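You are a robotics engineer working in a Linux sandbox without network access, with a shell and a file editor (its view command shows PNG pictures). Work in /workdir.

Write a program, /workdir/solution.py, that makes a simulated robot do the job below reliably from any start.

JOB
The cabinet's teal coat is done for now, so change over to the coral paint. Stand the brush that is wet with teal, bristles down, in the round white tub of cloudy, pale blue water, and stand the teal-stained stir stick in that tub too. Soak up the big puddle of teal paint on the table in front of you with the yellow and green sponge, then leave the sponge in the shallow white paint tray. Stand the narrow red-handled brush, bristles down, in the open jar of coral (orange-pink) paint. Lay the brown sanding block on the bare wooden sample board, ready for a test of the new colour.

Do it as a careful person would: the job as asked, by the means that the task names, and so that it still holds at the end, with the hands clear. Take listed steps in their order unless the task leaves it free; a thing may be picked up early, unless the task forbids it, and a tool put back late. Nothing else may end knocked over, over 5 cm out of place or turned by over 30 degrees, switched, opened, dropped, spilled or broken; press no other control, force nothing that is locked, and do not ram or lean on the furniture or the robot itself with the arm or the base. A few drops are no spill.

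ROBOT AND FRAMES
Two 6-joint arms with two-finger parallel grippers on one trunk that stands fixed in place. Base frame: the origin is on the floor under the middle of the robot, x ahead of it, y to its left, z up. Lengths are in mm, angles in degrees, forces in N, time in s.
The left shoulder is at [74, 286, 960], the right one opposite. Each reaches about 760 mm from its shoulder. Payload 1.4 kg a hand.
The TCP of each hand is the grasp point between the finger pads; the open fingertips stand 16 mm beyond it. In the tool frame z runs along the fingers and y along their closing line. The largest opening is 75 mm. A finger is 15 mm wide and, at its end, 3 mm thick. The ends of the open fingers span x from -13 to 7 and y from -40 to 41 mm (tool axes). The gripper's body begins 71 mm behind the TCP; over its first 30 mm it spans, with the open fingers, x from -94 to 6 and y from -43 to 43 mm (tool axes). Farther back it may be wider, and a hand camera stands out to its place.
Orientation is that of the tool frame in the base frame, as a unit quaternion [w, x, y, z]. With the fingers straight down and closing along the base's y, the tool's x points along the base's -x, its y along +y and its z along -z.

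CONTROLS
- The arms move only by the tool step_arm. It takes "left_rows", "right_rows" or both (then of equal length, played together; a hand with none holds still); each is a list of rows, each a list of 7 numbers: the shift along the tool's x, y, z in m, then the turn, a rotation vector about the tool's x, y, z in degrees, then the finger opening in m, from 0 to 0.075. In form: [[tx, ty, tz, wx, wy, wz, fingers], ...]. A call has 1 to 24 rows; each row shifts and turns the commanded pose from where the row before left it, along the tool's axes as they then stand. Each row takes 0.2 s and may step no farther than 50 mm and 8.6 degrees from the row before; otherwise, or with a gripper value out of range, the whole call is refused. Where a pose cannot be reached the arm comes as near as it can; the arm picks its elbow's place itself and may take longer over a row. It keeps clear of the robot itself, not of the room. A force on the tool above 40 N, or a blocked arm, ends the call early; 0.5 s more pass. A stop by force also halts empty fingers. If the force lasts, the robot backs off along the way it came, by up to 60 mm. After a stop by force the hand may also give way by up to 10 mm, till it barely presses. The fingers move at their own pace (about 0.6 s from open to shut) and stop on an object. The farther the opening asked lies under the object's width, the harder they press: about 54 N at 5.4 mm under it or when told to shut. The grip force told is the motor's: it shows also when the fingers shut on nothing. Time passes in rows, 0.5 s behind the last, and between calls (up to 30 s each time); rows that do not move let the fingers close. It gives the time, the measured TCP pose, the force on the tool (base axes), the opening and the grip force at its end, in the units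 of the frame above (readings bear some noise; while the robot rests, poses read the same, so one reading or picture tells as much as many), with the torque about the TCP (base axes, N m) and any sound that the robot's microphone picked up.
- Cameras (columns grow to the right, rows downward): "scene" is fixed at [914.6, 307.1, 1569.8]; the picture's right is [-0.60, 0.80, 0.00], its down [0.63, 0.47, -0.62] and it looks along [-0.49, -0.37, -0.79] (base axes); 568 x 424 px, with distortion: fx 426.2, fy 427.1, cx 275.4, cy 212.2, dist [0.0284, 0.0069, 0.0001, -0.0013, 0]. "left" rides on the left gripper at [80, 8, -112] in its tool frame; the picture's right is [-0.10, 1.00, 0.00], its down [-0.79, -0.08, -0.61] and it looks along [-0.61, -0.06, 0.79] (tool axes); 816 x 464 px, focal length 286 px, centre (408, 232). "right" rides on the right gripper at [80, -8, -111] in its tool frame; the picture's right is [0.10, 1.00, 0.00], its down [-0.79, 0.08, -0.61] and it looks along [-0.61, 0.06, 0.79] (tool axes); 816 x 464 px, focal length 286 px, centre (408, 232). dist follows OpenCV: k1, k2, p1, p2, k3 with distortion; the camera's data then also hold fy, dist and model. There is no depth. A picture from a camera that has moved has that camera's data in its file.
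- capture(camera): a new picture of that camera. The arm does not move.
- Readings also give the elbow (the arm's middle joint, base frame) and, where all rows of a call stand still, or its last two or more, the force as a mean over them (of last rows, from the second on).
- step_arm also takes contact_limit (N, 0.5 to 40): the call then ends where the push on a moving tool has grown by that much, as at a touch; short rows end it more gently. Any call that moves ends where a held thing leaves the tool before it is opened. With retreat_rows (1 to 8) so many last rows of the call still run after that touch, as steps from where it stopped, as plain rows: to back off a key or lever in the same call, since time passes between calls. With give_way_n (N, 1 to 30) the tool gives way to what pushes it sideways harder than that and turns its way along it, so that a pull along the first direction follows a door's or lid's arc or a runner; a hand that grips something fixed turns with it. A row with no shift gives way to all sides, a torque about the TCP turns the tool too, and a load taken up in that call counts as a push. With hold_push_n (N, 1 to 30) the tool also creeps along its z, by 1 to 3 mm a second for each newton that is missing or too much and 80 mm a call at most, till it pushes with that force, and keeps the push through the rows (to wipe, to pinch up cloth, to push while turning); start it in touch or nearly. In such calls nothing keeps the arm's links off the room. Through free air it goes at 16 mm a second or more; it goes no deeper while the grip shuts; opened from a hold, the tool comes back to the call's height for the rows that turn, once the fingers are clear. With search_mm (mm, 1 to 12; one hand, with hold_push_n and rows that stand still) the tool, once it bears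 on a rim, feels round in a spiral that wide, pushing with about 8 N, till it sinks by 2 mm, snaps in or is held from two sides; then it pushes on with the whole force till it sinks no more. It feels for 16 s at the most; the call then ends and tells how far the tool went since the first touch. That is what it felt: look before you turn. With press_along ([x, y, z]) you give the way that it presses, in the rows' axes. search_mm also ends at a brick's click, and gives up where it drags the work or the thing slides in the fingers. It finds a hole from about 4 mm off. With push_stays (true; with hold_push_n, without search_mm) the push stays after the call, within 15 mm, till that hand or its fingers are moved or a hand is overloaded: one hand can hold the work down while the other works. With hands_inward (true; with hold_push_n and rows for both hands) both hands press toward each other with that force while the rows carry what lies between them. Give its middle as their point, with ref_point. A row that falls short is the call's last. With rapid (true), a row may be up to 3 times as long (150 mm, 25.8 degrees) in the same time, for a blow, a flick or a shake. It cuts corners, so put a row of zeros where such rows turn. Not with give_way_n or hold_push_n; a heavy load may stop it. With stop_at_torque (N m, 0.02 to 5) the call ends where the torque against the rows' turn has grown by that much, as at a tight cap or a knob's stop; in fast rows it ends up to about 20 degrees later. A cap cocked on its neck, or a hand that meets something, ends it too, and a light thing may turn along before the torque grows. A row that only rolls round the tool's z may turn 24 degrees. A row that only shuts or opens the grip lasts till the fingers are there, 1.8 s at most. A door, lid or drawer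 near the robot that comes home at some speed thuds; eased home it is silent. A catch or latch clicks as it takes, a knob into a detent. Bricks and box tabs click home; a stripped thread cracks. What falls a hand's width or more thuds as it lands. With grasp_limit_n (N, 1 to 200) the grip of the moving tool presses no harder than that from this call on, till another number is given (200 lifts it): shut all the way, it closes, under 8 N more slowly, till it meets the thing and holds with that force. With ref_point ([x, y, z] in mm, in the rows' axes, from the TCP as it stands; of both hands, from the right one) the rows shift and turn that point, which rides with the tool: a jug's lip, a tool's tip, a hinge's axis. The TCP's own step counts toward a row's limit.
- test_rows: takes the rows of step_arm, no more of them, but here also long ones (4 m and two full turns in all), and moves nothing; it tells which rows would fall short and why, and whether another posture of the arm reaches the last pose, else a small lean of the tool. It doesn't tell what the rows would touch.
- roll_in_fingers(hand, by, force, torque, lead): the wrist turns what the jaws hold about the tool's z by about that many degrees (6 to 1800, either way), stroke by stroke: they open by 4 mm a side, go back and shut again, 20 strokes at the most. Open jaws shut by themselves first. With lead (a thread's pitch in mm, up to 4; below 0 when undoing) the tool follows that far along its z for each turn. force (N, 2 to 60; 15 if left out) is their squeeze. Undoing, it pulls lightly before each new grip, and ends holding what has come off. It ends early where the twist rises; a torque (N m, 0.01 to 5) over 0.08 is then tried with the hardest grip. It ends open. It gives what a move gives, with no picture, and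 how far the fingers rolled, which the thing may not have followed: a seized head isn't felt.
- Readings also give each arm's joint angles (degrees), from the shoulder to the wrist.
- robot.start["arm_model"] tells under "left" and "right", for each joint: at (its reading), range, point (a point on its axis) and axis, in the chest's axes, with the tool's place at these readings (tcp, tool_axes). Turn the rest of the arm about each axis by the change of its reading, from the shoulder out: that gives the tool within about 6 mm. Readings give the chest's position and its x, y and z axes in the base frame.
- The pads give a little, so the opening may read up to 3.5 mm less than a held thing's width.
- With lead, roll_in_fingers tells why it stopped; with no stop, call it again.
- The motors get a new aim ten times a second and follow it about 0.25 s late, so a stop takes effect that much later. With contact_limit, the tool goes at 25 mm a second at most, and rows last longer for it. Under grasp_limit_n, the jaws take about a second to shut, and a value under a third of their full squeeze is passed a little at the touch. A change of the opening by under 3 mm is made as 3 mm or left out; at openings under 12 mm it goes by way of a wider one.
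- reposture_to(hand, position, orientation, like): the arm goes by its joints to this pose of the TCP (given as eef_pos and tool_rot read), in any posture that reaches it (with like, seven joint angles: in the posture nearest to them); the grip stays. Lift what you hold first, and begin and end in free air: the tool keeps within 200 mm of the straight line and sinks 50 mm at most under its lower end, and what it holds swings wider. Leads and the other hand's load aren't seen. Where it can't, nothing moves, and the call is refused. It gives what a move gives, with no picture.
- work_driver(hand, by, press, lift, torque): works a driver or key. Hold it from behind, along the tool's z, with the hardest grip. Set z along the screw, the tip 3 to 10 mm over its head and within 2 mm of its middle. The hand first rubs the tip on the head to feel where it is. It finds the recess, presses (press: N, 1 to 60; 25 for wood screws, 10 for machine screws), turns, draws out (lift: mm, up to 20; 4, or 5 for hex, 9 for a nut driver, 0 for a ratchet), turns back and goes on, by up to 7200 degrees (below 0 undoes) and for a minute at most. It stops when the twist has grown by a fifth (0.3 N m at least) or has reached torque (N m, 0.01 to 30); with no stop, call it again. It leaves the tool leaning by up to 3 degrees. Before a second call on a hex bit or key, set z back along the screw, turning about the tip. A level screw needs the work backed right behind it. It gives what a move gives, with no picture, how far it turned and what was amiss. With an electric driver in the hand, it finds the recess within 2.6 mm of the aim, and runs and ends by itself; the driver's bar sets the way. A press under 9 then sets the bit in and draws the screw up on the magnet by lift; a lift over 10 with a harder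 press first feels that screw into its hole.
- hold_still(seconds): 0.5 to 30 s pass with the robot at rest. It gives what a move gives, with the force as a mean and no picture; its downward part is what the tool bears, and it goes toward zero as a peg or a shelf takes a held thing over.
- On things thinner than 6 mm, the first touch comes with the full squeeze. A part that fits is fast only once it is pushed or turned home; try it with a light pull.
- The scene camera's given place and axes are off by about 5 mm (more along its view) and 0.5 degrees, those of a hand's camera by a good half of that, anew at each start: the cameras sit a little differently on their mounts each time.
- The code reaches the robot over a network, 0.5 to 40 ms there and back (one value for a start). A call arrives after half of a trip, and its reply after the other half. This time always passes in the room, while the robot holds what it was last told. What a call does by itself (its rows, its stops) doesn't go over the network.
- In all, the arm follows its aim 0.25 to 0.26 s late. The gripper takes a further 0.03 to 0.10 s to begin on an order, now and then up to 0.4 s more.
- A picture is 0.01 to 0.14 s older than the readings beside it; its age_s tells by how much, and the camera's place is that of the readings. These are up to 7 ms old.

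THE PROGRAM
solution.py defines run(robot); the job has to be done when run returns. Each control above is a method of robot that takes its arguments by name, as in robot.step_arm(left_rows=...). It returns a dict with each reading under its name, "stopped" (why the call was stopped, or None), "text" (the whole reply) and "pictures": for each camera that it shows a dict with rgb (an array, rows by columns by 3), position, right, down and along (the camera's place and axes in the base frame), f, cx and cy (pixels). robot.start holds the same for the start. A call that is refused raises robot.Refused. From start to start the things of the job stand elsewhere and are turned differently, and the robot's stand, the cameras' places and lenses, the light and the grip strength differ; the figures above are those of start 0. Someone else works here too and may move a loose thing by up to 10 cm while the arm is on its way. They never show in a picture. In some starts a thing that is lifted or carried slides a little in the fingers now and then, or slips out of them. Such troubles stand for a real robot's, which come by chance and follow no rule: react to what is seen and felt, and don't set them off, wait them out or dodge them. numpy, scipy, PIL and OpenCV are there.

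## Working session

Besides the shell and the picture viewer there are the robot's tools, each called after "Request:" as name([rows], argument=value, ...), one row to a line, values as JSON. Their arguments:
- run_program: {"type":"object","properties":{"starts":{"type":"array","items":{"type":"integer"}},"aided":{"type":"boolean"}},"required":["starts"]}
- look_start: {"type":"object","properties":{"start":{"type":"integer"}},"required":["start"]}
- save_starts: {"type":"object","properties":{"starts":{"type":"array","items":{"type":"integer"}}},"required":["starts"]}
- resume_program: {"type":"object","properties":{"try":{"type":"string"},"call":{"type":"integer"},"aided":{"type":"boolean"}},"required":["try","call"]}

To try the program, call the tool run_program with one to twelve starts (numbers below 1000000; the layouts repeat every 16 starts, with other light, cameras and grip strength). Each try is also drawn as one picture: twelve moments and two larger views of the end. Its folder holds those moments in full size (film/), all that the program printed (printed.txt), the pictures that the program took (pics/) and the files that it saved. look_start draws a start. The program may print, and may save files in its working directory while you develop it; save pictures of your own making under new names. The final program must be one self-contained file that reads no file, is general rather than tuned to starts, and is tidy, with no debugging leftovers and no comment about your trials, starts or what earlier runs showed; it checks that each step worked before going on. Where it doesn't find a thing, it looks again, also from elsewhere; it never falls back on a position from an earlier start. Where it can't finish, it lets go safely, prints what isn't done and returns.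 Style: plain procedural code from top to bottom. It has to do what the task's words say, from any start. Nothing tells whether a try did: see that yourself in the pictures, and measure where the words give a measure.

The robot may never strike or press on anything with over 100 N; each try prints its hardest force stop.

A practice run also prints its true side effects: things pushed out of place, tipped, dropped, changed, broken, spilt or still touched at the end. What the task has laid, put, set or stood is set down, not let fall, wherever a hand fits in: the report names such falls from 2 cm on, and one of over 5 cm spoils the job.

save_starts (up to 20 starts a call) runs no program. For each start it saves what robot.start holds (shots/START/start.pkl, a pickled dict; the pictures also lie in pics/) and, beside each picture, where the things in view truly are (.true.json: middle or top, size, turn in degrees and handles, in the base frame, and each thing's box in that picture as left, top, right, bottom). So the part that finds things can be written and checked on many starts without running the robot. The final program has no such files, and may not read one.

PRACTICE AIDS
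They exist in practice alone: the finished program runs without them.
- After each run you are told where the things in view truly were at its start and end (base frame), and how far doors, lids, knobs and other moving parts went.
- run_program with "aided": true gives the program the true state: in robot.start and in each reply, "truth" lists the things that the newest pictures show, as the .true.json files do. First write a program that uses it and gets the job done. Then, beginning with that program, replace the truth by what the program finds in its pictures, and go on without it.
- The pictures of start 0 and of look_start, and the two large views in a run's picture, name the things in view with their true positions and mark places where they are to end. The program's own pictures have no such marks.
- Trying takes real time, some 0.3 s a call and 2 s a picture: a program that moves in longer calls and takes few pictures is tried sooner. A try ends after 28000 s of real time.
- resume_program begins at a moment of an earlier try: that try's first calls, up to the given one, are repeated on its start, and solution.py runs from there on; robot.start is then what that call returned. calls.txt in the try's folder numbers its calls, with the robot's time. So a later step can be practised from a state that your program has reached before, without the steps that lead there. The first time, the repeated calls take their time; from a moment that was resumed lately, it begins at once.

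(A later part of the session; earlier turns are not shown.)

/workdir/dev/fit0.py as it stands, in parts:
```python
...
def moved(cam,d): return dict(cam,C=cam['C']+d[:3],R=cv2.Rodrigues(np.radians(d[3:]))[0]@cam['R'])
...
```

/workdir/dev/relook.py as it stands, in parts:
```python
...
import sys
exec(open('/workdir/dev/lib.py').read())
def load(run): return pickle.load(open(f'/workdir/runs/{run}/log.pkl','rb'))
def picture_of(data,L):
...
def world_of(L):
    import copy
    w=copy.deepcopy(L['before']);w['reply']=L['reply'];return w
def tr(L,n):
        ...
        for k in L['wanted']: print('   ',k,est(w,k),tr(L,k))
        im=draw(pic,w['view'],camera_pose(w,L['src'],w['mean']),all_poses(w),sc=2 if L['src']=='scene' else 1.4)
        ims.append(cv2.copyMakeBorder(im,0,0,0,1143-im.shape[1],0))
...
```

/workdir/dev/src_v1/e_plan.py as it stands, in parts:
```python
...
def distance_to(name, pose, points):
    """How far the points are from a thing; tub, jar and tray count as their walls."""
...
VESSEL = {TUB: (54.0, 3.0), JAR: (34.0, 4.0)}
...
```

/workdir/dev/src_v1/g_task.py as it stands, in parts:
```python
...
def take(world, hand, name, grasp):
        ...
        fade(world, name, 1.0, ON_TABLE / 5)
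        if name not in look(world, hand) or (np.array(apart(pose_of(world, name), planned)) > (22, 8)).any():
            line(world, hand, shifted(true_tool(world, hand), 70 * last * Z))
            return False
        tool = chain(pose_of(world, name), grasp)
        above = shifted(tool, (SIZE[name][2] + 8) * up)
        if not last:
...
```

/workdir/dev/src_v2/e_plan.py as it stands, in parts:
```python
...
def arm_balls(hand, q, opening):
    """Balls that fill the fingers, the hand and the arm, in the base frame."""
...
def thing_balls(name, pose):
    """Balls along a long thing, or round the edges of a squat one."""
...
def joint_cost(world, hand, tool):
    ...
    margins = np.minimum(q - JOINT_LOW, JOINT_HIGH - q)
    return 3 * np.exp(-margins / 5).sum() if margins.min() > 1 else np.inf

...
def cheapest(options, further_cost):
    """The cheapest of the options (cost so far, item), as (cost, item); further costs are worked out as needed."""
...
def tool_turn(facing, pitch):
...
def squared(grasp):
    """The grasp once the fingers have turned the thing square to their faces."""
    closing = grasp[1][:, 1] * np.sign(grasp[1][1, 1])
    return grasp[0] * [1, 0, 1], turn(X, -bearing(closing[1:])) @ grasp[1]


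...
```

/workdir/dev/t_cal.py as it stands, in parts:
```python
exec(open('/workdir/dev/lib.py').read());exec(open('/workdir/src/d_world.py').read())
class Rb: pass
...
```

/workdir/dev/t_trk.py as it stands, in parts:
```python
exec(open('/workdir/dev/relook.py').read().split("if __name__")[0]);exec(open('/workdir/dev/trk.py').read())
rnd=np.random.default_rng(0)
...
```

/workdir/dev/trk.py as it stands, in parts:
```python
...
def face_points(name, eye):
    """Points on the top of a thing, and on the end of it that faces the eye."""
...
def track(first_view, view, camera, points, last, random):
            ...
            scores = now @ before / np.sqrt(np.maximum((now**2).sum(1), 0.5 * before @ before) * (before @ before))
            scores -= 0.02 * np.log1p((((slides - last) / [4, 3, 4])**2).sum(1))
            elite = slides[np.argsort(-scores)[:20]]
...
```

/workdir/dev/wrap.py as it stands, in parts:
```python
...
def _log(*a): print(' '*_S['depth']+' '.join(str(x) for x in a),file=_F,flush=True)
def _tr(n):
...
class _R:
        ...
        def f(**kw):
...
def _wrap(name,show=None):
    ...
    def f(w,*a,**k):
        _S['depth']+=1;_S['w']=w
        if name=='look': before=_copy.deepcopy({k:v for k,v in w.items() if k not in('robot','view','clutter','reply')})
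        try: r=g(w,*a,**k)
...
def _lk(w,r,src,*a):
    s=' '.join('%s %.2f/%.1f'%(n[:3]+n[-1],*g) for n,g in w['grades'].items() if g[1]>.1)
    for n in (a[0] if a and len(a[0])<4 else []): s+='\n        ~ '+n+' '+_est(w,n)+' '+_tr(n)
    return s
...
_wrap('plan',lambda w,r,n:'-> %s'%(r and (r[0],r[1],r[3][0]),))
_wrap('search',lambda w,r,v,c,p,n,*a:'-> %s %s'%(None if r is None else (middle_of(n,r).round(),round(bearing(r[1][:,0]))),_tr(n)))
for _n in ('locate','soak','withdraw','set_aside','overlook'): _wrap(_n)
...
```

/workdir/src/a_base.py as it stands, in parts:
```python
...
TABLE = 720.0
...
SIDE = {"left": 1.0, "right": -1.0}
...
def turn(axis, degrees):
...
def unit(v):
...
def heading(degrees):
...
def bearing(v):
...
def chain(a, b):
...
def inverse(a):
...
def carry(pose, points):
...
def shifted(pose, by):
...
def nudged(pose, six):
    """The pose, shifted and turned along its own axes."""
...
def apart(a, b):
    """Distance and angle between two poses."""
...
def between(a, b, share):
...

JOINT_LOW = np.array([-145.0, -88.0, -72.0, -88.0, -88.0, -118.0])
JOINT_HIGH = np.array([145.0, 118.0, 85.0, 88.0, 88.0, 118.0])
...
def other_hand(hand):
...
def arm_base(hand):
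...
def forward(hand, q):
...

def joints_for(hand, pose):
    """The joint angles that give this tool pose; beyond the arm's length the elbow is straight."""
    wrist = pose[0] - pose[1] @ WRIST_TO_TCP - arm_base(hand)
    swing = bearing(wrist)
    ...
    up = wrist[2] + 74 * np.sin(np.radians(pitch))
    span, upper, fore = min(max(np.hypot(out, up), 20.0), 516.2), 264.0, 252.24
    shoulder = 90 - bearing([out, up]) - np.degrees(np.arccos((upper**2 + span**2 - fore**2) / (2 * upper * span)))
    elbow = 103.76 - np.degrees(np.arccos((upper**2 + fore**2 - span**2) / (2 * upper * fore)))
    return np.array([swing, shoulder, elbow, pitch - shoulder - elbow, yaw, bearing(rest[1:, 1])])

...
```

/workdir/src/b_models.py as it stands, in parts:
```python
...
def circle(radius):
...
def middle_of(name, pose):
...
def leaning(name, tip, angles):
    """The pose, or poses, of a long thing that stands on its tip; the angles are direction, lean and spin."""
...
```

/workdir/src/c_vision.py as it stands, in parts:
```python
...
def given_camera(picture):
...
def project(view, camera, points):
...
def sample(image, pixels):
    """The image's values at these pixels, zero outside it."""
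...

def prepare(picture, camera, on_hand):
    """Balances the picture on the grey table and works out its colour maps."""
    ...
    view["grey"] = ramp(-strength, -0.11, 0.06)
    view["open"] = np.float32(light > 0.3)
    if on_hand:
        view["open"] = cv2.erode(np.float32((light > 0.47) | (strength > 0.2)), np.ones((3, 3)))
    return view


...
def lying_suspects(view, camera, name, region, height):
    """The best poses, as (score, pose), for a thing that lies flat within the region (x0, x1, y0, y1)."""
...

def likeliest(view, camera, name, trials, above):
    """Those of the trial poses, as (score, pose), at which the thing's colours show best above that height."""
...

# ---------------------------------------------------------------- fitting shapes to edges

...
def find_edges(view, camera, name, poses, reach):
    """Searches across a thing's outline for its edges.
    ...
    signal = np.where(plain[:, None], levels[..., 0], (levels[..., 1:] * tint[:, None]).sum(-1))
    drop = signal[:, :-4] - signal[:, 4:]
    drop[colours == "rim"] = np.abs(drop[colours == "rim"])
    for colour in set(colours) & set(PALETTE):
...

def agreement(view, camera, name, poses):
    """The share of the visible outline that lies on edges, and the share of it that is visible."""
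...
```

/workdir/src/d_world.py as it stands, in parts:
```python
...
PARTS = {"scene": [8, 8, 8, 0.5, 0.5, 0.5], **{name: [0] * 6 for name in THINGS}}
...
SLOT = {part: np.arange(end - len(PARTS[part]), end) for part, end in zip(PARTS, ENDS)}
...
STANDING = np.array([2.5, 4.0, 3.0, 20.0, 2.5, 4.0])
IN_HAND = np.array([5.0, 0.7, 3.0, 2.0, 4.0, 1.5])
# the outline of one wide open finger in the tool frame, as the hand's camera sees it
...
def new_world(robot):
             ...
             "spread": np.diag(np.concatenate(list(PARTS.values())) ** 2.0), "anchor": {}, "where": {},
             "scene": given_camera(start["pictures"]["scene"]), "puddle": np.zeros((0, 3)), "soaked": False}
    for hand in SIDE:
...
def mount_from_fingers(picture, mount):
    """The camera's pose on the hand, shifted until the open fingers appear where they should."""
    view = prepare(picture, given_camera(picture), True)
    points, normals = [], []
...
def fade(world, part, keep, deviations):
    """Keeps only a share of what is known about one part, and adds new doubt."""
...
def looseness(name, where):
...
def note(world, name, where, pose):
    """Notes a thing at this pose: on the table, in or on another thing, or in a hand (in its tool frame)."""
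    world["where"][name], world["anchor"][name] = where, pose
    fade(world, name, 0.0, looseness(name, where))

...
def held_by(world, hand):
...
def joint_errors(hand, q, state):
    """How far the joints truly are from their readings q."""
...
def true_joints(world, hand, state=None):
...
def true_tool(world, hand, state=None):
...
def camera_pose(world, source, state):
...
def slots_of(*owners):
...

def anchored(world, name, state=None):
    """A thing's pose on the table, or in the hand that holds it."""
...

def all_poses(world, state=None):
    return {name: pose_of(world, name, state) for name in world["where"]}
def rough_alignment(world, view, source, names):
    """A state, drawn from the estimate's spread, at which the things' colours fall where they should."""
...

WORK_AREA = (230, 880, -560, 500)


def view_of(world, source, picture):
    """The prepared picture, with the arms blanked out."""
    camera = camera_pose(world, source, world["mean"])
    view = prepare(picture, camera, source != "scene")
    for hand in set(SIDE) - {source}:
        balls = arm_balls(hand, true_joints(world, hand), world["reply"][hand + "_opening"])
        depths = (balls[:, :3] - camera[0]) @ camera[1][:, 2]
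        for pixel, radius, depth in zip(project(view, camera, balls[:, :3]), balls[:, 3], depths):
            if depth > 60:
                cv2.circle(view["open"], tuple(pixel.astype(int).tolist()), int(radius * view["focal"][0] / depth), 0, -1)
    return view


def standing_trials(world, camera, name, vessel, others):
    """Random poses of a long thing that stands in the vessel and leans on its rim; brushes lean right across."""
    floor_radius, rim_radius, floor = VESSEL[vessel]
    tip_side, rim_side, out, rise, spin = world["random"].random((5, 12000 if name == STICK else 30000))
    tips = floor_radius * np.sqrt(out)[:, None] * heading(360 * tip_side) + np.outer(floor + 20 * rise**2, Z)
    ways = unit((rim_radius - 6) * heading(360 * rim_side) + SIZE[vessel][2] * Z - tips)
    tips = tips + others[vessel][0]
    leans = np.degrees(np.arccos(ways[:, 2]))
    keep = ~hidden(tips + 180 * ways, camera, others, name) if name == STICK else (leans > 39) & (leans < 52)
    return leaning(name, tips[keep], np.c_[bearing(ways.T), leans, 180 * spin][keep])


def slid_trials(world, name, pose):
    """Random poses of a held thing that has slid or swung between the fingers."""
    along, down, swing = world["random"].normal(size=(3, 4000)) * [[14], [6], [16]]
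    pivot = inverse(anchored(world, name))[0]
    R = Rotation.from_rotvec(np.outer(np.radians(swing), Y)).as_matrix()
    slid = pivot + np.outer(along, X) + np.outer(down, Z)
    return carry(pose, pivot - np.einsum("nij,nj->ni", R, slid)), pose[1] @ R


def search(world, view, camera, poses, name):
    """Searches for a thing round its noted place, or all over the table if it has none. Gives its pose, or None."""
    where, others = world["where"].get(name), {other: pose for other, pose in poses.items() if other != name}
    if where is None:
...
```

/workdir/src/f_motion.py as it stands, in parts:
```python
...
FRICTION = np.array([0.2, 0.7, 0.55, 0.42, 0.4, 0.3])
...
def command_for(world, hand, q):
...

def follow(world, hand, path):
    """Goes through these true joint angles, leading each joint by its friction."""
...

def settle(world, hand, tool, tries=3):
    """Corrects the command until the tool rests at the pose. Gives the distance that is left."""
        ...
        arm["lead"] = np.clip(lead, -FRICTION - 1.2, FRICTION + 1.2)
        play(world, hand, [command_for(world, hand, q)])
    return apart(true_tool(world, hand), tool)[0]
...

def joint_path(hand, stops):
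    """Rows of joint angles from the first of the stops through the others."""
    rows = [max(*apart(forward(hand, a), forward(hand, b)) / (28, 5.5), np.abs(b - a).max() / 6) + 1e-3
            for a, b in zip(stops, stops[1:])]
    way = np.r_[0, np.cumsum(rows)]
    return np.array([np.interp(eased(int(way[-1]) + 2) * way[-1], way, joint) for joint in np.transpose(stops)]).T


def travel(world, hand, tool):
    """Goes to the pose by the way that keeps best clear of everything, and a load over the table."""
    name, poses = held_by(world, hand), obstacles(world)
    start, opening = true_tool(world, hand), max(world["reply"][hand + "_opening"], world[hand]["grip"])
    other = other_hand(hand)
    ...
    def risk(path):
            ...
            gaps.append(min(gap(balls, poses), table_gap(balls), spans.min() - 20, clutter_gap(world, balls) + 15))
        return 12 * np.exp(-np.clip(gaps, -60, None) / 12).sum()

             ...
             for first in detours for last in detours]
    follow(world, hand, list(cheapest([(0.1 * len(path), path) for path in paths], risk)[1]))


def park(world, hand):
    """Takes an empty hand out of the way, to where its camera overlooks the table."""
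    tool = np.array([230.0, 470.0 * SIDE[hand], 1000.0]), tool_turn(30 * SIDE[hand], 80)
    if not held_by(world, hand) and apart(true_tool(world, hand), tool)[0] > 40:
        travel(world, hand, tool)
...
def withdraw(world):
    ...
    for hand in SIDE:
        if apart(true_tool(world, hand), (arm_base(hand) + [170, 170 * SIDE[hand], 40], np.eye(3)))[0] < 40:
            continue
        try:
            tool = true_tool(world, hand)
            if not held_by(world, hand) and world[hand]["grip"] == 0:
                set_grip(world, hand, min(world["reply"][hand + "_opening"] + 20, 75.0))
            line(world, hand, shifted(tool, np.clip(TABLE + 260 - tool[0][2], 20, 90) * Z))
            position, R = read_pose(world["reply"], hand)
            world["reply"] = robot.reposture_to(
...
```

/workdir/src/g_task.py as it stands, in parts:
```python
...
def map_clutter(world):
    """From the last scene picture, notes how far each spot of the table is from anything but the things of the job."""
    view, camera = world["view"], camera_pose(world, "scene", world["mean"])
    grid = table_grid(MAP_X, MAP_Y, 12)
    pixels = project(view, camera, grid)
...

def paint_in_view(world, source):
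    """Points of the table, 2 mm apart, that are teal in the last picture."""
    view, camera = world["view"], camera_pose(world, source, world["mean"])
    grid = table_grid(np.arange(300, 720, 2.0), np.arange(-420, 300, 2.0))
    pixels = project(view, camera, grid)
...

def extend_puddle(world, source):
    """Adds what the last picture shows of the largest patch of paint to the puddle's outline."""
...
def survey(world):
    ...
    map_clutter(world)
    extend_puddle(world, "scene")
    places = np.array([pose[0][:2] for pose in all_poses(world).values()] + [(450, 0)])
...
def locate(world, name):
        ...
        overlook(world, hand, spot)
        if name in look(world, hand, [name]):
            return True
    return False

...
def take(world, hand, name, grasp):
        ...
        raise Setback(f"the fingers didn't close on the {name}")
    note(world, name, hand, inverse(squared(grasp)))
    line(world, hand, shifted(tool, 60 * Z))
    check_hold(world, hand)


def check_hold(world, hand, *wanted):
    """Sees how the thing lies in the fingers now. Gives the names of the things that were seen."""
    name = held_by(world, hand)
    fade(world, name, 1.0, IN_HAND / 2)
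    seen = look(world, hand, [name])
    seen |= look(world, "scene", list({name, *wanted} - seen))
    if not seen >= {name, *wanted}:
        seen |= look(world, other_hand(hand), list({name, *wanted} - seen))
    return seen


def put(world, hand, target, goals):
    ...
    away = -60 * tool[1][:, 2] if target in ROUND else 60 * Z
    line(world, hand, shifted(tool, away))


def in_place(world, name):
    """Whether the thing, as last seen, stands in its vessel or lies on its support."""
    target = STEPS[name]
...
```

```bash
cd /workdir && export OMP_NUM_THREADS=1; python - <<'P'
exec(open('/workdir/dev/relook.py').read().split("if __name__")[0])
ims=[]
for run,n in (('010_start0',12),('010_start0',108),('010_start1',86),('010_start0',3)):
    data=load(run);L=[l for l in data[2] if l['n']==n][-1];w=world_of(L);pic=picture_of(data,L);h=L['src']
    cam=camera_pose(w,h,w['mean']);view=prepare(pic,cam,True);im=np.ascontiguousarray(pic['rgb'][:,:,::-1]);im=np.uint8(255*(im/255)**.6)
    op=w['reply'][h+'_opening']
    for side in (1,-1):
        P=np.array([[4,0,17],[4,4,17],[4,9,-7],[4,20,-35],[4,34,-55],[4,34,-71],[4,0,-71],[-8,0,10],[-30,0,-22],[-94,0,-66],[-94,14,-66]])+[0,op/2,0]
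        u=project(view,w[h]['mount'],P*[1,side,1]);cv2.polylines(im,[cv2.convexHull(np.int32(u))],True,(0,0,255))
    P=np.array(list(itertools.product((8,-94),(-50,50),(-66,-95))));u=project(view,w[h]['mount'],P);cv2.polylines(im,[cv2.convexHull(np.int32(u))],True,(0,255,0))
    ims.append(im)
cv2.imwrite('dev/v.png',np.vstack([np.hstack(ims[:2]),np.hstack(ims[2:])]))
P
```

```text
(no output)
```

View /workdir/dev/v.png

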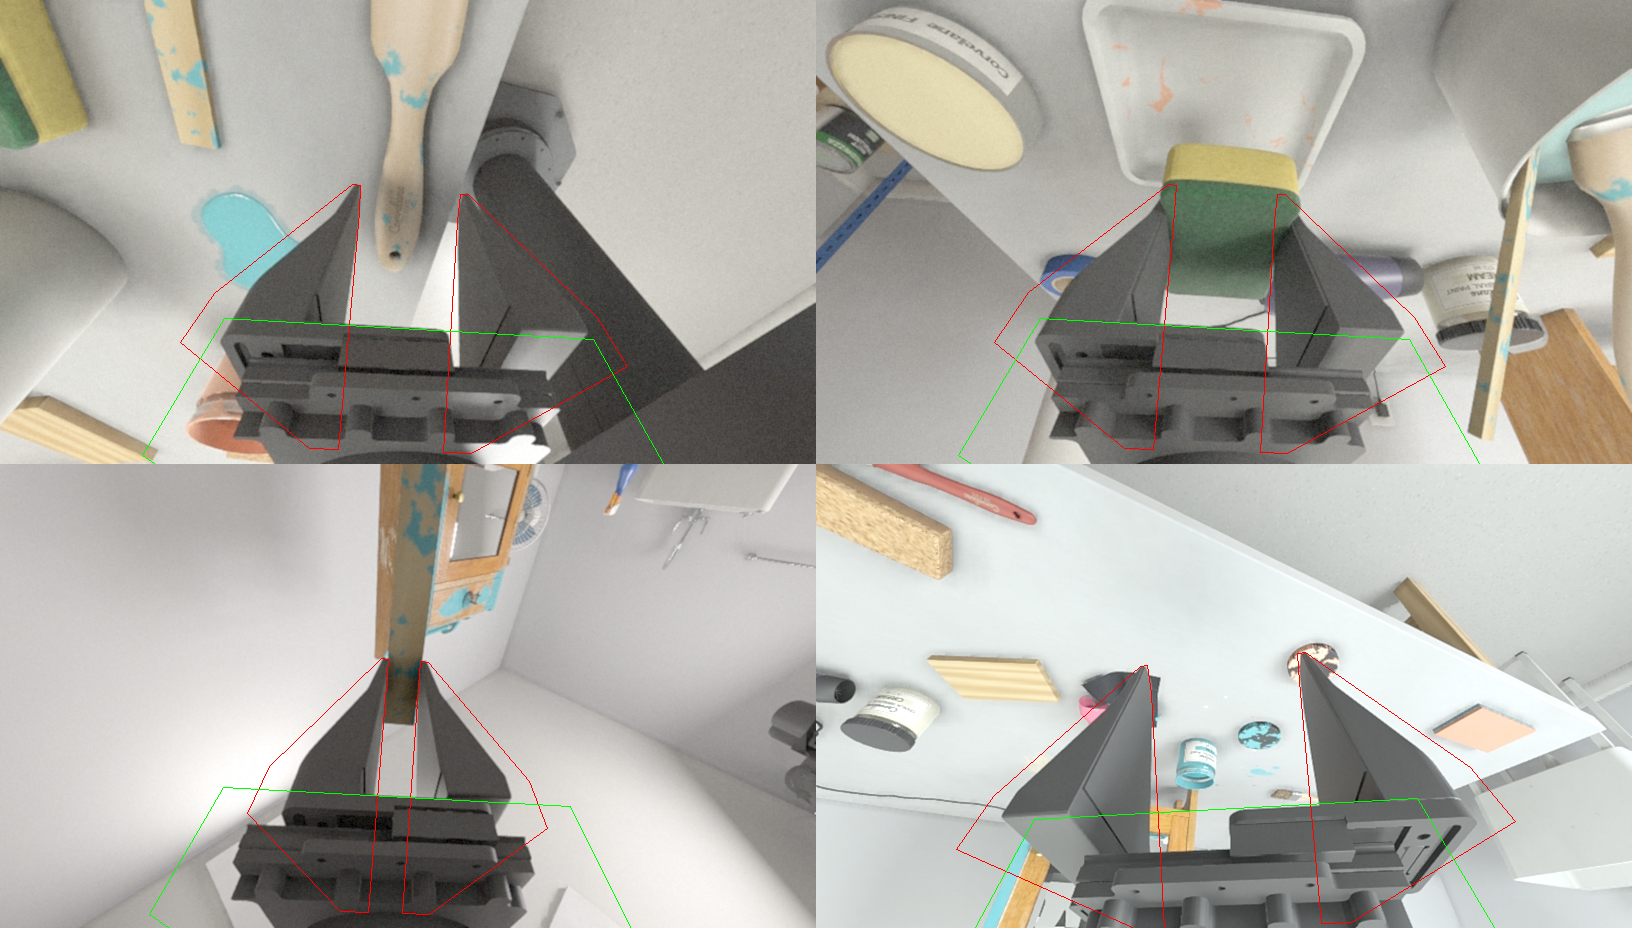

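```bash
cd /workdir && export OMP_NUM_THREADS=1; python dev/cmd.py 010_start14 59 70 right | cut -c1-150; python dev/cmd.py 010_start1 270 290 right | cut -c1-150 | tail -4; python - <<'P'
import pickle
d=pickle.load(open('/workdir/runs/010_start14/log.pkl','rb'))
print([(j['range']) for j in d[0]['arm_model']['right']['joints']] if 'joints' in d[0]['arm_model']['right'] else d[0]['arm_model']['right'])
for i in (64,66,67,68): r=d[1][i][2];print(i+1,d[1][i][0],r['right_joint angles'],r['right_ft_force'],r['right_moment'],r['stopped'])
P
ls runs/010_start14/film
```

```text
59 step 9 t95.7 q [ 39.3  40.5 -17.2  28.4  -2.6   9.7] cmd-q [ 0.2 -1.3  0.  -0.1 -0.4  0.1] last [[0.0, -0.2, -0.8, 1.1, 0.0, -0.0]] [489.7  51.3 90
61 step 9 t100.7 q [ 39.1  40.6 -37.   48.1  -2.6   9.7] cmd-q [-0.1  0.7 -0.9  1.   0.1 -0.1] last [[-0.0, 0.3, -1.8, 1.4, 0.0, -0.0]] [490.7  50.2 9
63 step 3 t104.5 q [ 39.   42.1 -44.5  53.8  -2.5   9.5] cmd-q [ 0.2  1.5 -2.2  1.3 -0.2  0.1] last [[0.0, 0.7, -2.5, 1.8, -0.0, 0.0]] [ 491.8   49.4 
65 step 3 t108.6 q [ 38.9  45.2 -54.2  60.6  -2.5   9.5] cmd-q [ 0.1  1.  -1.7  0.8 -0.2  0. ] last [[0.0, 1.3, -3.6, 2.4, -0.0, 0.0]] [ 492.1   48.7 
67 step 3 t112.2 q [ 38.9  51.4 -69.3  72.6  -2.5   9.4] cmd-q [ 0.   1.2 -4.1  0.8 -0.1  0.1] last [[0.0, -2.3, 0.9, 0.1, -0.0, 0.0]] [ 483.7   41.7 
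69 step 3 t116.4 q [ 39.   55.9 -63.4  72.7  -2.2   9.5] cmd-q [0. 0. 0. 0. 0. 0.] last [[-0.0, -1.6, -0.7, 0.9, 0.0, -0.0]] [475.   37.6 962.9]
70 step 4 t119.5 q [ 39.   55.8 -62.4  71.5  -2.2   9.6] cmd-q [0. 0. 0. 0. 0. 0.] last [[0.0, -0.4, 0.0, 0.4, -0.0, -0.0]] [477.1  39.1 960.1]
282 step 3 t416.0 q [  6.   32.1 -71.   80.6  -1.9   1.7] cmd-q [ 0.  -2.2  1.3  1.4  0.1 -0.1] last [[-0.0, -0.5, 0.3, 0.2, 0.0, -0.0]] [ 521.3 -255.
284 step 3 t419.6 q [  6.1  31.7 -69.2  80.4  -2.    1.7] cmd-q [-0.1 -1.   0.3  2.4  0.1 -0.1] last [[-0.0, -0.3, 0.0, 0.3, 0.0, -0.0]] [ 520.7 -255.
286 step 3 t423.9 q [  6.1  34.5 -74.8  83.1  -2.    1.7] cmd-q [-0.1 -4.5  6.  -0.1 -0.   0. ] last [[0.0, -0.4, 0.0, 0.3, -0.0, 0.0]] [ 522.1 -255.3
288 step 3 t428.0 q [  6.   30.3 -64.7  80.4  -2.    1.7] cmd-q [-0.1  2.9 -4.2  3.5  0.2  0. ] last [[-0.0, -0.3, -0.1, 0.4, 0.0, -0.0]] [ 514.6 -257
{'at': [28.32, 11.3, 0.0, 85.2, 83.14, 89.62, 28.42], 'range': [[-148.0, 173.0], [-88.0, 118.0], [0.0, 0.0], [2.0, 175.0], [-88.0, 88.0], [2.0, 178.0], [-118.0, 118.0]], 'point': [[60.0, -300.0, -40.9], [77.6, -290.5, 0.0], [77.6, -290.5, 0.0], [123.1, -266.0, 258.9], [343.4, -147.3, 290.8], [378.6, -128.3, 217.1], [343.9, -146.7, 181.5]], 'axis': [[0.0, 0.0, 1.0], [-0.4744, 0.8803, 0.0], [0.0, 0.0, 0.0], [-0.4744, 0.8803, 0.0], [-0.4744, 0.8803, 0.0], [-0.8803, -0.4744, -0.0064], [0.0025, 0.0089, -1.0]], 'slides': [False, False, False, False, False, False, False], 'tcp': [300.2, -145.5, 50.4], 'tool_axes': [[-1.0, 0.0017, -0.0024], [0.0017, 1.0, 0.0089], [0.0025, 0.0089, -1.0]]}
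65 step_arm [38.9, 45.2, 0.0, 36.0, 60.5, 92.5, 9.5] [-10.1, -9.1, -6.0] [0.09, -0.1, -0.04] None
67 step_arm [38.9, 51.0, 0.0, 21.4, 72.2, 92.5, 9.5] [-20.0, -15.6, -14.7] [0.05, -0.07, 0.0] None
68 reposture_to [39.1, 52.1, 0.0, 27.2, 70.8, 92.4, 9.5] [-15.1, -12.2, -11.5] [-0.01, 0.02, 0.03] stopped (right hand): the force on the tool passed its limit at 40 N (the readings are from after the stop); the commanded pose is now the measured one
69 step_arm [39.1, 55.3, 0.0, 27.8, 72.1, 92.2, 9.5] [-6.7, -5.8, -6.0] [0.06, -0.09, -0.01] stopped in row 3 (right hand): the force on the tool passed its limit at 40 N (the readings are from after the stop); the commanded pose is now the measured one
00_0s.png
01_14s.png
02_31s.png
03_42s.png
04_60s.png
05_63s.png
06_84s.png
07_101s.png
08_126s.png
09_151s.png
10_193s.png
11_206s.png
```

```bash
cd /workdir && python - <<'P'
def edit(f,*pairs):
    s=open('src/'+f).read()
    for a,b in pairs:
        if isinstance(a,tuple):
            i=s.index(a[0]);j=s.index(a[1],i) if a[1] else len(s);s=s[:i]+b+s[j:]
        else:
            assert a in s,(f,a);s=s.replace(a,b)
    open('src/'+f,'w').write(s)
open('dev/ed.py','w').write('''def edit(f,*pairs):
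    s=open('/workdir/src/'+f).read()
    for a,b in pairs:
        if isinstance(a,tuple):
            i=s.index(a[0]);j=s.index(a[1],i) if a[1] else len(s);s=s[:i]+b+s[j:]
        else:
            assert a in s,(f,a);s=s.replace(a,b)
    open('/workdir/src/'+f,'w').write(s)
''')
edit('a_base.py',
("JOINT_LOW = np.array([-145.0, -88.0, -72.0,","# the elbow stays somewhat bent, since a straight arm is hard to steer\nJOINT_LOW = np.array([-145.0, -88.0, -59.0,"),
(("def joints_for(hand, pose):","    wrist = pose[0]"),'''def joints_for(hand, pose, least_elbow=-90.0):
    """The joint angles that give this tool pose, or come nearest to it where the arm is too short."""
'''),
(("    span, upper, fore =","    return np.array([swing"),'''    upper, fore, straight = 264.0, 252.24, -76.24
    bend = np.degrees(np.arccos(np.clip((out**2 + up**2 - upper**2 - fore**2) / (2 * upper * fore), -1, 1)))
    elbow = max(straight + bend, least_elbow)
    shoulder = 90 - bearing([out, up]) - bearing(upper * X + fore * heading(elbow - straight))
'''))
edit('c_vision.py',
("def prepare(picture, camera, on_hand):","def prepare(picture, camera):"),
('''    view["open"] = np.float32(light > 0.3)
    if on_hand:
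        view["open"] = cv2.erode(np.float32((light > 0.47) | (strength > 0.2)), np.ones((3, 3)))
    return view
''','''    view["open"] = np.float32(light > 0.14)
    return view


def blank(view, camera, balls):
    """Marks these balls (x, y, z, radius) as blocking the view."""
    depths = (balls[:, :3] - camera[0]) @ camera[1][:, 2]
    for pixel, radius, depth in zip(project(view, camera, balls[:, :3]), balls[:, 3], depths):
        if depth > 40:
            cv2.circle(view["open"], pixel.astype(int).tolist(), int(radius * view["focal"][0] / depth), 0, -1)
'''),
(("def likeliest(","# ---------------------------------------------------------------- fitting"),'''def likeliest(shots, name, trials, above):
    """Those of the trial poses, as (score, pose), at which a long thing's colours show best above that height."""
    rows, colours = (a[::2] for a in OUTLINES[name])
    matches, counts = 0, 0
    for colour in sorted(set(colours)):
        edge = rows[colours == colour]
        inner, outer = (trials[0][:, None] + np.c_[edge[:, :2] + out * edge[:, 2:4], edge[:, 4:].mean(1)]
                        @ trials[1].transpose(0, 2, 1) for out in (-min(SIZE[name][1] / 4, 6), 7))
        for view, camera in shots:
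            pixels, image = project(view, camera, inner), cv2.GaussianBlur(view[colour], (0, 0), 1.0)
            counted = (inner[..., 2] > above) & (sample(view["open"], pixels) > 0.5)
            contrast = sample(image, pixels) - 0.5 * sample(image, project(view, camera, outer))
            matches, counts = matches + (np.maximum(contrast, 0) * counted).sum(1), counts + counted.sum(1)
    scores, found = matches / (0.6 * counts + 0.15 * len(rows) * len(shots)), []
    ends = trials[0] - trials[1][:, :, 0] * SIZE[name][0] / 2
    for _ in range(4):
        k = scores.argmax()
        found.append((scores[k], (trials[0][k], trials[1][k])))
        scores[np.linalg.norm(ends - ends[k], axis=1) < 14] = 0
    return found


'''),
('''    drop = signal[:, :-4] - signal[:, 4:]
''','''    drop = (signal[:, :-4] - signal[:, 4:]) / np.clip(levels[..., 0].max(1, keepdims=True) / 0.8, 0.5, 1)
'''),
(("def agreement(",None),'''def agreement(shots, name, poses):
    """The share of the visible outline that lies on edges, and how much of it the shots show in all."""
    agreeing, seen, share = 0, 0, 0
    for view, camera in shots:
        distance = np.linalg.norm(poses[name][0] - camera[0])
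        slack = max(1.3, (2.8 if name == TUB else 1.8) * view["focal"][0] / distance)
        points, across, edges, found, visible = find_edges(view, camera, name, poses, np.ceil(slack) + 2)
        off = np.abs(edges - (project(view, camera, carry(poses[name], points)) * across).sum(1))
        agreeing, seen, share = agreeing + (found & (off < slack)).sum(), seen + visible.sum(), share + visible.mean()
    return agreeing / max(seen, 12), share


def fit(arrange, names, mean, spread, free, reaches, start=None):
    """Fits parameters with a Gaussian prior to the edges of the named things. Gives the new mean and covariance.

    arrange(parameters) gives the shots, as (view, camera), and the poses of the things; only the parameters listed
    in free act on them. Each round has one reach for each shot: how many pixels away an edge may be."""
    now, result = np.array(mean if start is None else start, float), spread
    for reach in reaches:
        shots, poses = arrange(now)
        pairs = list(itertools.product(range(len(shots)), names))
        edges = [find_edges(*shots[k], name, poses, reach[k]) for k, name in pairs]
        across, target, found = (np.concatenate([e[part] for e in edges]) for part in (1, 2, 3))
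        slack = np.concatenate([np.full(len(e[0]), max(reach[k] / 3, 1)) for (k, _), e in zip(pairs, edges)])

        def predicted(parameters):
            eyes, placed = arrange(parameters)
            pixels = [project(*eyes[k], carry(placed[name], e[0])) for (k, name), e in zip(pairs, edges)]
            return (np.vstack(pixels) * across).sum(1)

        here, slope = predicted(now), np.zeros((len(target), len(now)))
        for k in free:
            slope[:, k] = (predicted(now + 0.01 * (np.arange(len(now)) == k)) - here) / 0.01
        residual, step = target - here + slope @ (now - mean), now - mean
        for softness in (2.0, 1.0, 0.7, 0.7):
            weight = found / (1 + ((residual - slope @ step) / (softness * slack))**2) / 2.0**2
            result = np.linalg.solve(np.eye(len(now)) + spread @ (slope.T * weight) @ slope, spread)
            step = result @ (slope.T @ (weight * residual))
        now = mean + step
    return now, (result + result.T) / 2


def fit_alone(shots, name, pose, others, deviations):
    """Fits one thing, starting at the pose. Gives agreement, visible share and pose."""
    def arrange(six):
        return shots, {**others, name: nudged(pose, six)}

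    scales = [view["focal"][0] / np.linalg.norm(pose[0] - camera[0]) for view, camera in shots]
    reaches = np.clip(np.round(np.outer((11, 7, 4, 2), scales)), 2, 24)
    six, _ = fit(arrange, [name], np.zeros(6), np.diag(deviations**2), np.flatnonzero(deviations), reaches)
    return *agreement(shots, name, arrange(six)[1]), nudged(pose, six)


# ---------------------------------------------------------------- following a thing between the fingers

'''+open('dev/trk.py').read().replace("scores -= 0.02","scores -= 0.03")))
edit('d_world.py',
("IN_HAND = np.array([5.0, 0.7, 3.0, 2.0, 4.0, 1.5])","IN_HAND = np.array([2.5, 0.7, 2.0, 2.0, 1.5, 1.5])"),
("given_camera(picture), True)","given_camera(picture))"),
('"puddle": np.zeros((0, 3)), "soaked": False}','"shots": [], "puddle": np.zeros((0, 3)),\n             "soaked": False}'),
('''    """Notes a thing at this pose: on the table, in or on another thing, or in a hand (in its tool frame)."""
    world["where"][name], world["anchor"][name] = where, pose
''','''    """Notes a thing at this pose: on the table, in or on another thing, or in a hand."""
    world["where"][name], world["anchor"][name] = where, chain(inverse(frame_of(world, where)), pose)
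'''),
(("def anchored(","def all_poses"),'''def frame_of(world, where, state=None):
    """The frame that a thing moves along with: that of its hand, of its vessel, or of the base."""
    if where in SIDE:
        return true_tool(world, where, state)
    return anchored(world, where, state) if where in ROUND else (np.zeros(3), np.eye(3))


def anchored(world, name, state=None):
    """A thing's pose in the frame that it moves along with."""
    return nudged(world["anchor"][name], (world["mean"] if state is None else state)[SLOT[name]])


def pose_of(world, name, state=None):
    return chain(frame_of(world, world["where"][name], state), anchored(world, name, state))


'''),
(("WORK_AREA =",None),'''WORK_AREA = (230, 880, -560, 500)
# corners of one shut finger and of the gripper's body, in the tool frame
FINGER_HULL = np.array([[4, 0, 17], [4, 4, 17], [4, 9, -7], [4, 28, -55], [4, 28, -71], [4, 0, -71], [-8, 0, 10],
                        [-30, 0, -22], [-94, 0, -66], [-94, 14, -66]])
BODY_HULL = np.array(list(itertools.product((8, -94), (-46, 46), (-65, -95))))


def view_of(world, source, picture):
    """The prepared picture, with the arms blanked out."""
    camera = camera_pose(world, source, world["mean"])
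    view = prepare(picture, camera)
    for hand in set(SIDE) - {source}:
        blank(view, camera, arm_balls(hand, true_joints(world, hand), world["reply"][hand + "_opening"]))
    if source == "scene":
        view["open"] *= view["levels"][..., 0] > 0.3
    else:
        finger = FINGER_HULL + world["reply"][source + "_opening"] / 2 * Y
        for corners in (finger, finger * [1, -1, 1], BODY_HULL):
            hull = cv2.convexHull(np.int32(project(view, world[source]["mount"], corners)))
            cv2.polylines(cv2.fillConvexPoly(view["open"], hull, 0), [hull], True, 0, 5)
    return view


def best_suspect(shots, name, suspects, others, deviations):
    """The pose of the suspect that fits the edges best, or None if none is convincing."""
    best, best_pose = 0.95, None
    for score, pose in suspects:
        agree, visible, pose = fit_alone(shots, name, pose, others, deviations)
        axis = carry(pose, np.outer(np.linspace(-0.3, 0.3, 7) * SIZE[name][0], X) + 2 * Z)
        overlap = np.mean(np.any([distance_to(other, at, axis) < 1 for other, at in others.items()] or [False], 0))
        if score > 0.3 and agree > 0.45 and visible > 0.3 and score + agree - overlap > best:
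            best, best_pose = score + agree - overlap, pose
    return best_pose


def search(shot, poses, name):
    """Searches for a lying thing round its noted place, or all over the table if it has none."""
    region, height = WORK_AREA, 0.0
    if name in poses:
        region, height = np.repeat(poses[name][0][:2], 2) + [-135, 135, -135, 135], poses[name][0][2] - TABLE
    others = {other: pose for other, pose in poses.items() if other != name}
    return best_suspect([shot], name, lying_suspects(*shot, name, region, height), others, 0.8 * looseness(name, TOP))


def standing_trials(world, name, vessel):
    """Random poses of a long thing that stands in the vessel and leans on its rim; brushes lean right across."""
    floor_radius, rim_radius, floor = VESSEL[vessel]
    tip_side, rim_side, out, rise, spin = world["random"].random((5, 12000 if name == STICK else 30000))
    tips = floor_radius * np.sqrt(out)[:, None] * heading(360 * tip_side) + np.outer(floor + 20 * rise**2, Z)
    ways = unit((rim_radius - 6) * heading(360 * rim_side) + SIZE[vessel][2] * Z - tips)
    leans = np.degrees(np.arccos(ways[:, 2]))
    keep = (leans > (8 if name == STICK else 39)) & (leans < 52)
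    return leaning(name, tips[keep] + anchored(world, vessel)[0], np.c_[bearing(ways.T), leans, 180 * spin][keep])


def search_standing(world, name):
    """Searches the recent shots for a thing in its vessel, and notes its pose. True if they show it."""
    vessel, others = world["where"][name], {other: pose for other, pose in all_poses(world).items() if other != name}
    shots = [({**view, "open": view["open"].copy()}, camera) for view, camera in world["shots"]]
    if name == STICK and world["where"].get(WET) == vessel:
        for shot in shots:
            blank(*shot, thing_balls(WET, others[WET]) + [0, 0, 0, 5])
    suspects = likeliest(shots, name, standing_trials(world, name, vessel), TABLE + SIZE[vessel][2])
    pose = best_suspect(shots, name, suspects, others, STANDING)
    if pose is not None:
        note(world, name, vessel, pose)
    return pose is not None


def follow_hold(world, hand, view):
    """Notes how far the held thing has slid and swung between the fingers. True if the picture shows it."""
    arm, name = world[hand], held_by(world, hand)
    first_view, first_hold = arm.setdefault("imprint", (view, world["anchor"][name]))
    camera = nudged(arm["mount"], world["mean"][SLOT[hand, "mount"]])
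    points = carry(first_hold, face_points(name, carry(inverse(first_hold), camera[0])))
    score, slide = track(first_view, view, camera, points, arm["slide"], world["random"])
    if score > 0.3:
        fade(world, name, 1.0, IN_HAND * min(np.linalg.norm(slide - arm["slide"]) / 10, 2))
        swing = turn(Y, slide[2])
        arm["slide"], world["anchor"][name] = slide, chain((swing @ [slide[0], 0, slide[1]], swing), first_hold)
    return score > 0.3


def look(world, source, wanted=(), picture=None):
    """Updates the estimate from one picture. Gives the names of the things that it shows at their noted places.

    It searches for wanted things that it doesn't show there; the scene camera also for others that have moved."""
    if picture is None:
        picture = world["robot"].capture(camera=source)["pictures"][source]
    view, where, seen = view_of(world, source, picture), world["where"], set()
    if source in SIDE and held_by(world, source) and follow_hold(world, source, view):
        seen.add(held_by(world, source))

    def arrange(state):
        return [(view, camera_pose(world, source, state))], all_poses(world, state)

    def fitted(names, start, reaches):
        free = [k for k in slots_of(source, *names, *set(SIDE) & {where[name] for name in names})
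                if world["spread"][k, k]]
        return fit(arrange, names, world["mean"], world["spread"], free, np.c_[reaches], start)

    def graded(state, least_agreement, least_visible):
        shots, poses = arrange(state)
        grades = {name: agreement(shots, name, poses) for name in poses if where[name] not in (source, *ROUND)}
        world["grades"] = grades
        return [name for name in grades if grades[name][0] >= least_agreement and grades[name][1] > least_visible]

    flat = [name for name in where if where[name] not in (*SIDE, *ROUND)]
    state = rough_alignment(world, view, source, flat) if flat else world["mean"].copy()
    names = graded(state, 0, 0.1)
    if names:
        state = fitted(names, state, [6, 4, 3, 2])[0]
    fair, plain = graded(state, 0.45, 0.15), graded(state, 0, 0.4) if source == "scene" else []
    for name in THINGS:
        if name in (*wanted, *plain) and name not in fair and where.get(name) not in (*SIDE, *ROUND):
            shots, poses = arrange(state)
            pose = search(shots[0], poses, name)
            if pose is not None:
                note(world, name, where.get(name, TOP), pose)
                state[SLOT[name]] = 0
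                world["shots"] = [] if name in ROUND else world["shots"]
    names = graded(state, 0.35, 0.1)
    if names:
        world["mean"], world["spread"] = fitted(names, state, [3, 2])
    world["shots"] = world["shots"][-4:] + arrange(world["mean"])[0]
    seen |= {name for name in wanted if where.get(name) in ROUND and search_standing(world, name)}
    return seen | set(graded(world["mean"], 0.45, 0.15))
'''))
edit('e_plan.py',
("    return 3 * np.exp(-margins / 5).sum() if","    return 3 * np.exp(-margins / [5, 5, 8, 5, 5, 5]).sum() if"),
('''    closing = grasp[1][:, 1] * np.sign(grasp[1][1, 1])
    return grasp[0] * [1, 0, 1], turn(X, -bearing(closing[1:])) @ grasp[1]
''','''    closing = grasp[1][:, 1] * np.sign(grasp[1][1, 1])
    return grasp[0] * [1, 0, 1], Rotation.align_vectors([Y], [closing])[0].as_matrix() @ grasp[1]
'''))
edit('f_motion.py',
(("def follow(world","def settle"),'''def follow(world, hand, path, rest):
    """Goes through these true joint angles, leading each joint by its friction, and rests for some rows."""
    arm, q, poses = world[hand], true_joints(world, hand), []
    keep = np.exp(-np.abs(path[-1] - q).max() / 40)
    fade(world, (hand, "play"), keep, np.sqrt(1 - keep**2) * np.array(PARTS[hand, "play"]))
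    for before, after in zip([q, *path], path):
        arm["lead"] = np.clip(arm["lead"] + 4 * (after - before), -FRICTION, FRICTION)
        poses.append(command_for(world, hand, after))
    play(world, hand, poses + poses[-1:] * rest)


def within_limits(world, hand, tool):
    errors = joint_errors(hand, joints_for(hand, tool), world["mean"])
    return np.clip(joints_for(hand, tool, JOINT_LOW[2] + errors[2]), JOINT_LOW + errors, JOINT_HIGH + errors)


def eased(count):
    """Shares of a way that begin and end gently."""
    return (1 - np.cos(np.linspace(0, np.pi, count + 1)[1:])) / 2


def line(world, hand, *stops, step=12.0):
    """Moves the tool straight to each of these poses in turn."""
    path = []
    for start, end in zip([true_tool(world, hand), *stops], stops):
        bend = np.abs(within_limits(world, hand, end) - within_limits(world, hand, start)).max()
        count = int(max(*apart(start, end) / (step, 4), bend / 2.5)) + 2
        path += [within_limits(world, hand, between(start, end, share)) for share in eased(count)]
    follow(world, hand, path, 2)


'''),
("        play(world, hand, [command_for(world, hand, q)])","        play(world, hand, [command_for(world, hand, q)] * 2)"),
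(("def joint_path","def travel"),'''def joint_path(hand, stops):
    """Rows of joint angles from the first of the stops through the others; it slows down where each call ends."""
    rows = [max(*apart(forward(hand, a), forward(hand, b)) / (26, 5), np.abs(b - a).max() / 5) + 1e-3
            for a, b in zip(stops, stops[1:])]
    way = np.r_[0, np.cumsum(rows)]
    calls = int(way[-1] / 22) + 1
    shares = np.concatenate([(k + eased(24 if k < calls - 1 else int(way[-1] / calls) + 2)) / calls
                             for k in range(calls)])
    return np.array([np.interp(shares * way[-1], way, joint) for joint in np.transpose(stops)]).T


'''),
("        return 12 * np.exp(-np.clip(gaps, -60, None) / 12).sum()","        return 12 * np.exp(-np.clip(gaps, -60, None) / 12).sum()"),
("    follow(world, hand, list(cheapest([(0.1 * len(path), path) for path in paths], risk)[1]))",
 "    follow(world, hand, list(cheapest([(0.1 * len(path), path) for path in paths], risk)[1]), 4)"),
('''def park(world, hand):
    """Takes an empty hand out of the way, to where its camera overlooks the table."""
    tool = np.array([230.0, 470.0 * SIDE[hand], 1000.0]), tool_turn(30 * SIDE[hand], 80)
''','''def parking_place(hand):
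    return np.array([230.0, 470.0 * SIDE[hand], 1000.0]), tool_turn(30 * SIDE[hand], 80)


def park(world, hand):
    """Takes an empty hand out of the way, to where its camera overlooks the table."""
    tool = parking_place(hand)
'''),
("        if apart(true_tool(world, hand), (arm_base(hand) + [170, 170 * SIDE[hand], 40], np.eye(3)))[0] < 40:\n            continue\n        try:\n            tool = true_tool(world, hand)\n",
 "        tool = true_tool(world, hand)\n        if apart(tool, parking_place(hand))[0] < 40:\n            continue\n        try:\n"),
("np.clip(TABLE + 260 - tool[0][2], 20, 90)","np.clip(TABLE + 260 - tool[0][2], 0, 90)"))
edit('g_task.py',
('''    view, camera = world["view"], camera_pose(world, "scene", world["mean"])
''','''    view, camera = world["shots"][-1]
'''),
("def paint_in_view(world, source):","def paint_in_view(world):"),
('''    view, camera = world["view"], camera_pose(world, source, world["mean"])
''','''    view, camera = world["shots"][-1]
'''),
("def extend_puddle(world, source):","def extend_puddle(world):"),("paint_in_view(world, source)","paint_in_view(world)"),
('extend_puddle(world, "scene")','extend_puddle(world)'),("extend_puddle(world, source)","extend_puddle(world)"),
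('''    note(world, name, hand, inverse(squared(grasp)))
    line(world, hand, shifted(tool, 60 * Z))
    check_hold(world, hand)
''','''    gripping = true_tool(world, hand)
    note(world, name, hand, chain(gripping, inverse(squared(chain(inverse(pose_of(world, name)), gripping)))))
    world[hand]["slide"] = np.zeros(3)
    world[hand].pop("imprint", None)
    world["reply"] = world["robot"].hold_still(seconds=1.0)
    look(world, hand)
    line(world, hand, shifted(tool, 60 * Z))
    check_hold(world, hand)
'''),
('''    name = held_by(world, hand)
    fade(world, name, 1.0, IN_HAND / 2)
    seen = look(world, hand, [name])
    seen |= look(world, "scene", list({name, *wanted} - seen))
    if not seen >= {name, *wanted}:
        seen |= look(world, other_hand(hand), list({name, *wanted} - seen))
    return seen
''','''    seen = look(world, hand)
    seen |= look(world, "scene", list(set(wanted) - seen))
    if not seen >= set(wanted):
        seen |= look(world, other_hand(hand), list(set(wanted) - seen))
    return seen
'''),
('''    line(world, hand, shifted(tool, away))
''','''    line(world, hand, shifted(tool, away))
    world["shots"] = []
    look(world, hand)
    look(world, "scene", [name])
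'''),
('''    look(world, hand, [name])
    find(world, name)
''','''    look(world, hand)
    if name == STICK and in_place(world, WET):
        look(world, other_hand(hand), [WET])
    find(world, name)
'''))
P
python - <<'P'
s=open('/workdir/dev/wrap.py').read()
s=s.replace("not in('robot','view','clutter','reply')})","not in('robot','shots','clutter','reply','left','right')});before.update({h:{a:b for a,b in w[h].items() if a!='imprint'} for h in SIDE})")
s=s.replace("""_wrap('search',lambda w,r,v,c,p,n,*a:'-> %s %s'%(None if r is None else (middle_of(n,r).round(),round(bearing(r[1][:,0]))),_tr(n)))""",
"""_search=search
def search(shot,poses,n):
    r=_search(shot,poses,n);_log('  search',n,'-> %s %s'%(None if r is None else (middle_of(n,r).round(),round(bearing(r[1][:,0]))),_tr(n)));return r
_track=track
def track(*a):
    r=_track(*a);big=np.abs(r[1]-a[4]).max()>3.5 or r[0]<.45;_log('  !!SLIDE' if big else '  track','%.2f'%r[0],r[1]);return r
_best=best_suspect
def best_suspect(shots,n,sus,others,dev):
    if dev is STANDING: _log('  suspects',*['%.2f+%.2f/%.1f y%.0f'%(s,*f[:2],bearing(f[2][1][:,0])) for s,f in [(s,fit_alone(shots,n,p,others,dev)) for s,p in sus]])
    return _best(shots,n,sus,others,dev)""")
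s=s.replace("    for n in (a[0] if a and len(a[0])<4 else []): s+=","    for n in [x for x in [src in SIDE and held_by(w,src)] if x]+list(a[0] if a and len(a[0])<4 else []): s+=")
open('/workdir/dev/wrap.py','w').write(s)
s=open('/workdir/dev/lib.py').read();open('/workdir/dev/lib.py','w').write(s)
s=open('/workdir/dev/relook.py').read()
s=s.replace("w['reply']=L['reply'];return w","w['reply']=L['reply'];w['shots']=[]\n    for h in SIDE: w[h].setdefault('slide',np.zeros(3))\n    return w").replace("w['view']","w['shots'][-1][0]")
open('/workdir/dev/relook.py','w').write(s)
P
export OMP_NUM_THREADS=1; dev/build.sh; (python dev/t_look.py 0 16 > dev/a.txt 2>&1 &) ; python dev/t_plan.py 0 16 2>&1 | cut -c1-200 | tail -90; cat dev/a.txt
```

```text
1723 lines
Traceback (most recent call last):
  File "/workdir/dev/t_plan.py", line 5, in <module>
    w['view']=view_of(w,'scene',rb.start['pictures']['scene']);map_clutter(w);extend_puddle(w,'scene')
                                                               ~~~~~~~~~~~^^^
  File "/workdir/src/g_task.py", line 18, in map_clutter
    view, camera = world["shots"][-1]
                   ~~~~~~~~~~~~~~^^^^
IndexError: list index out of range
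```

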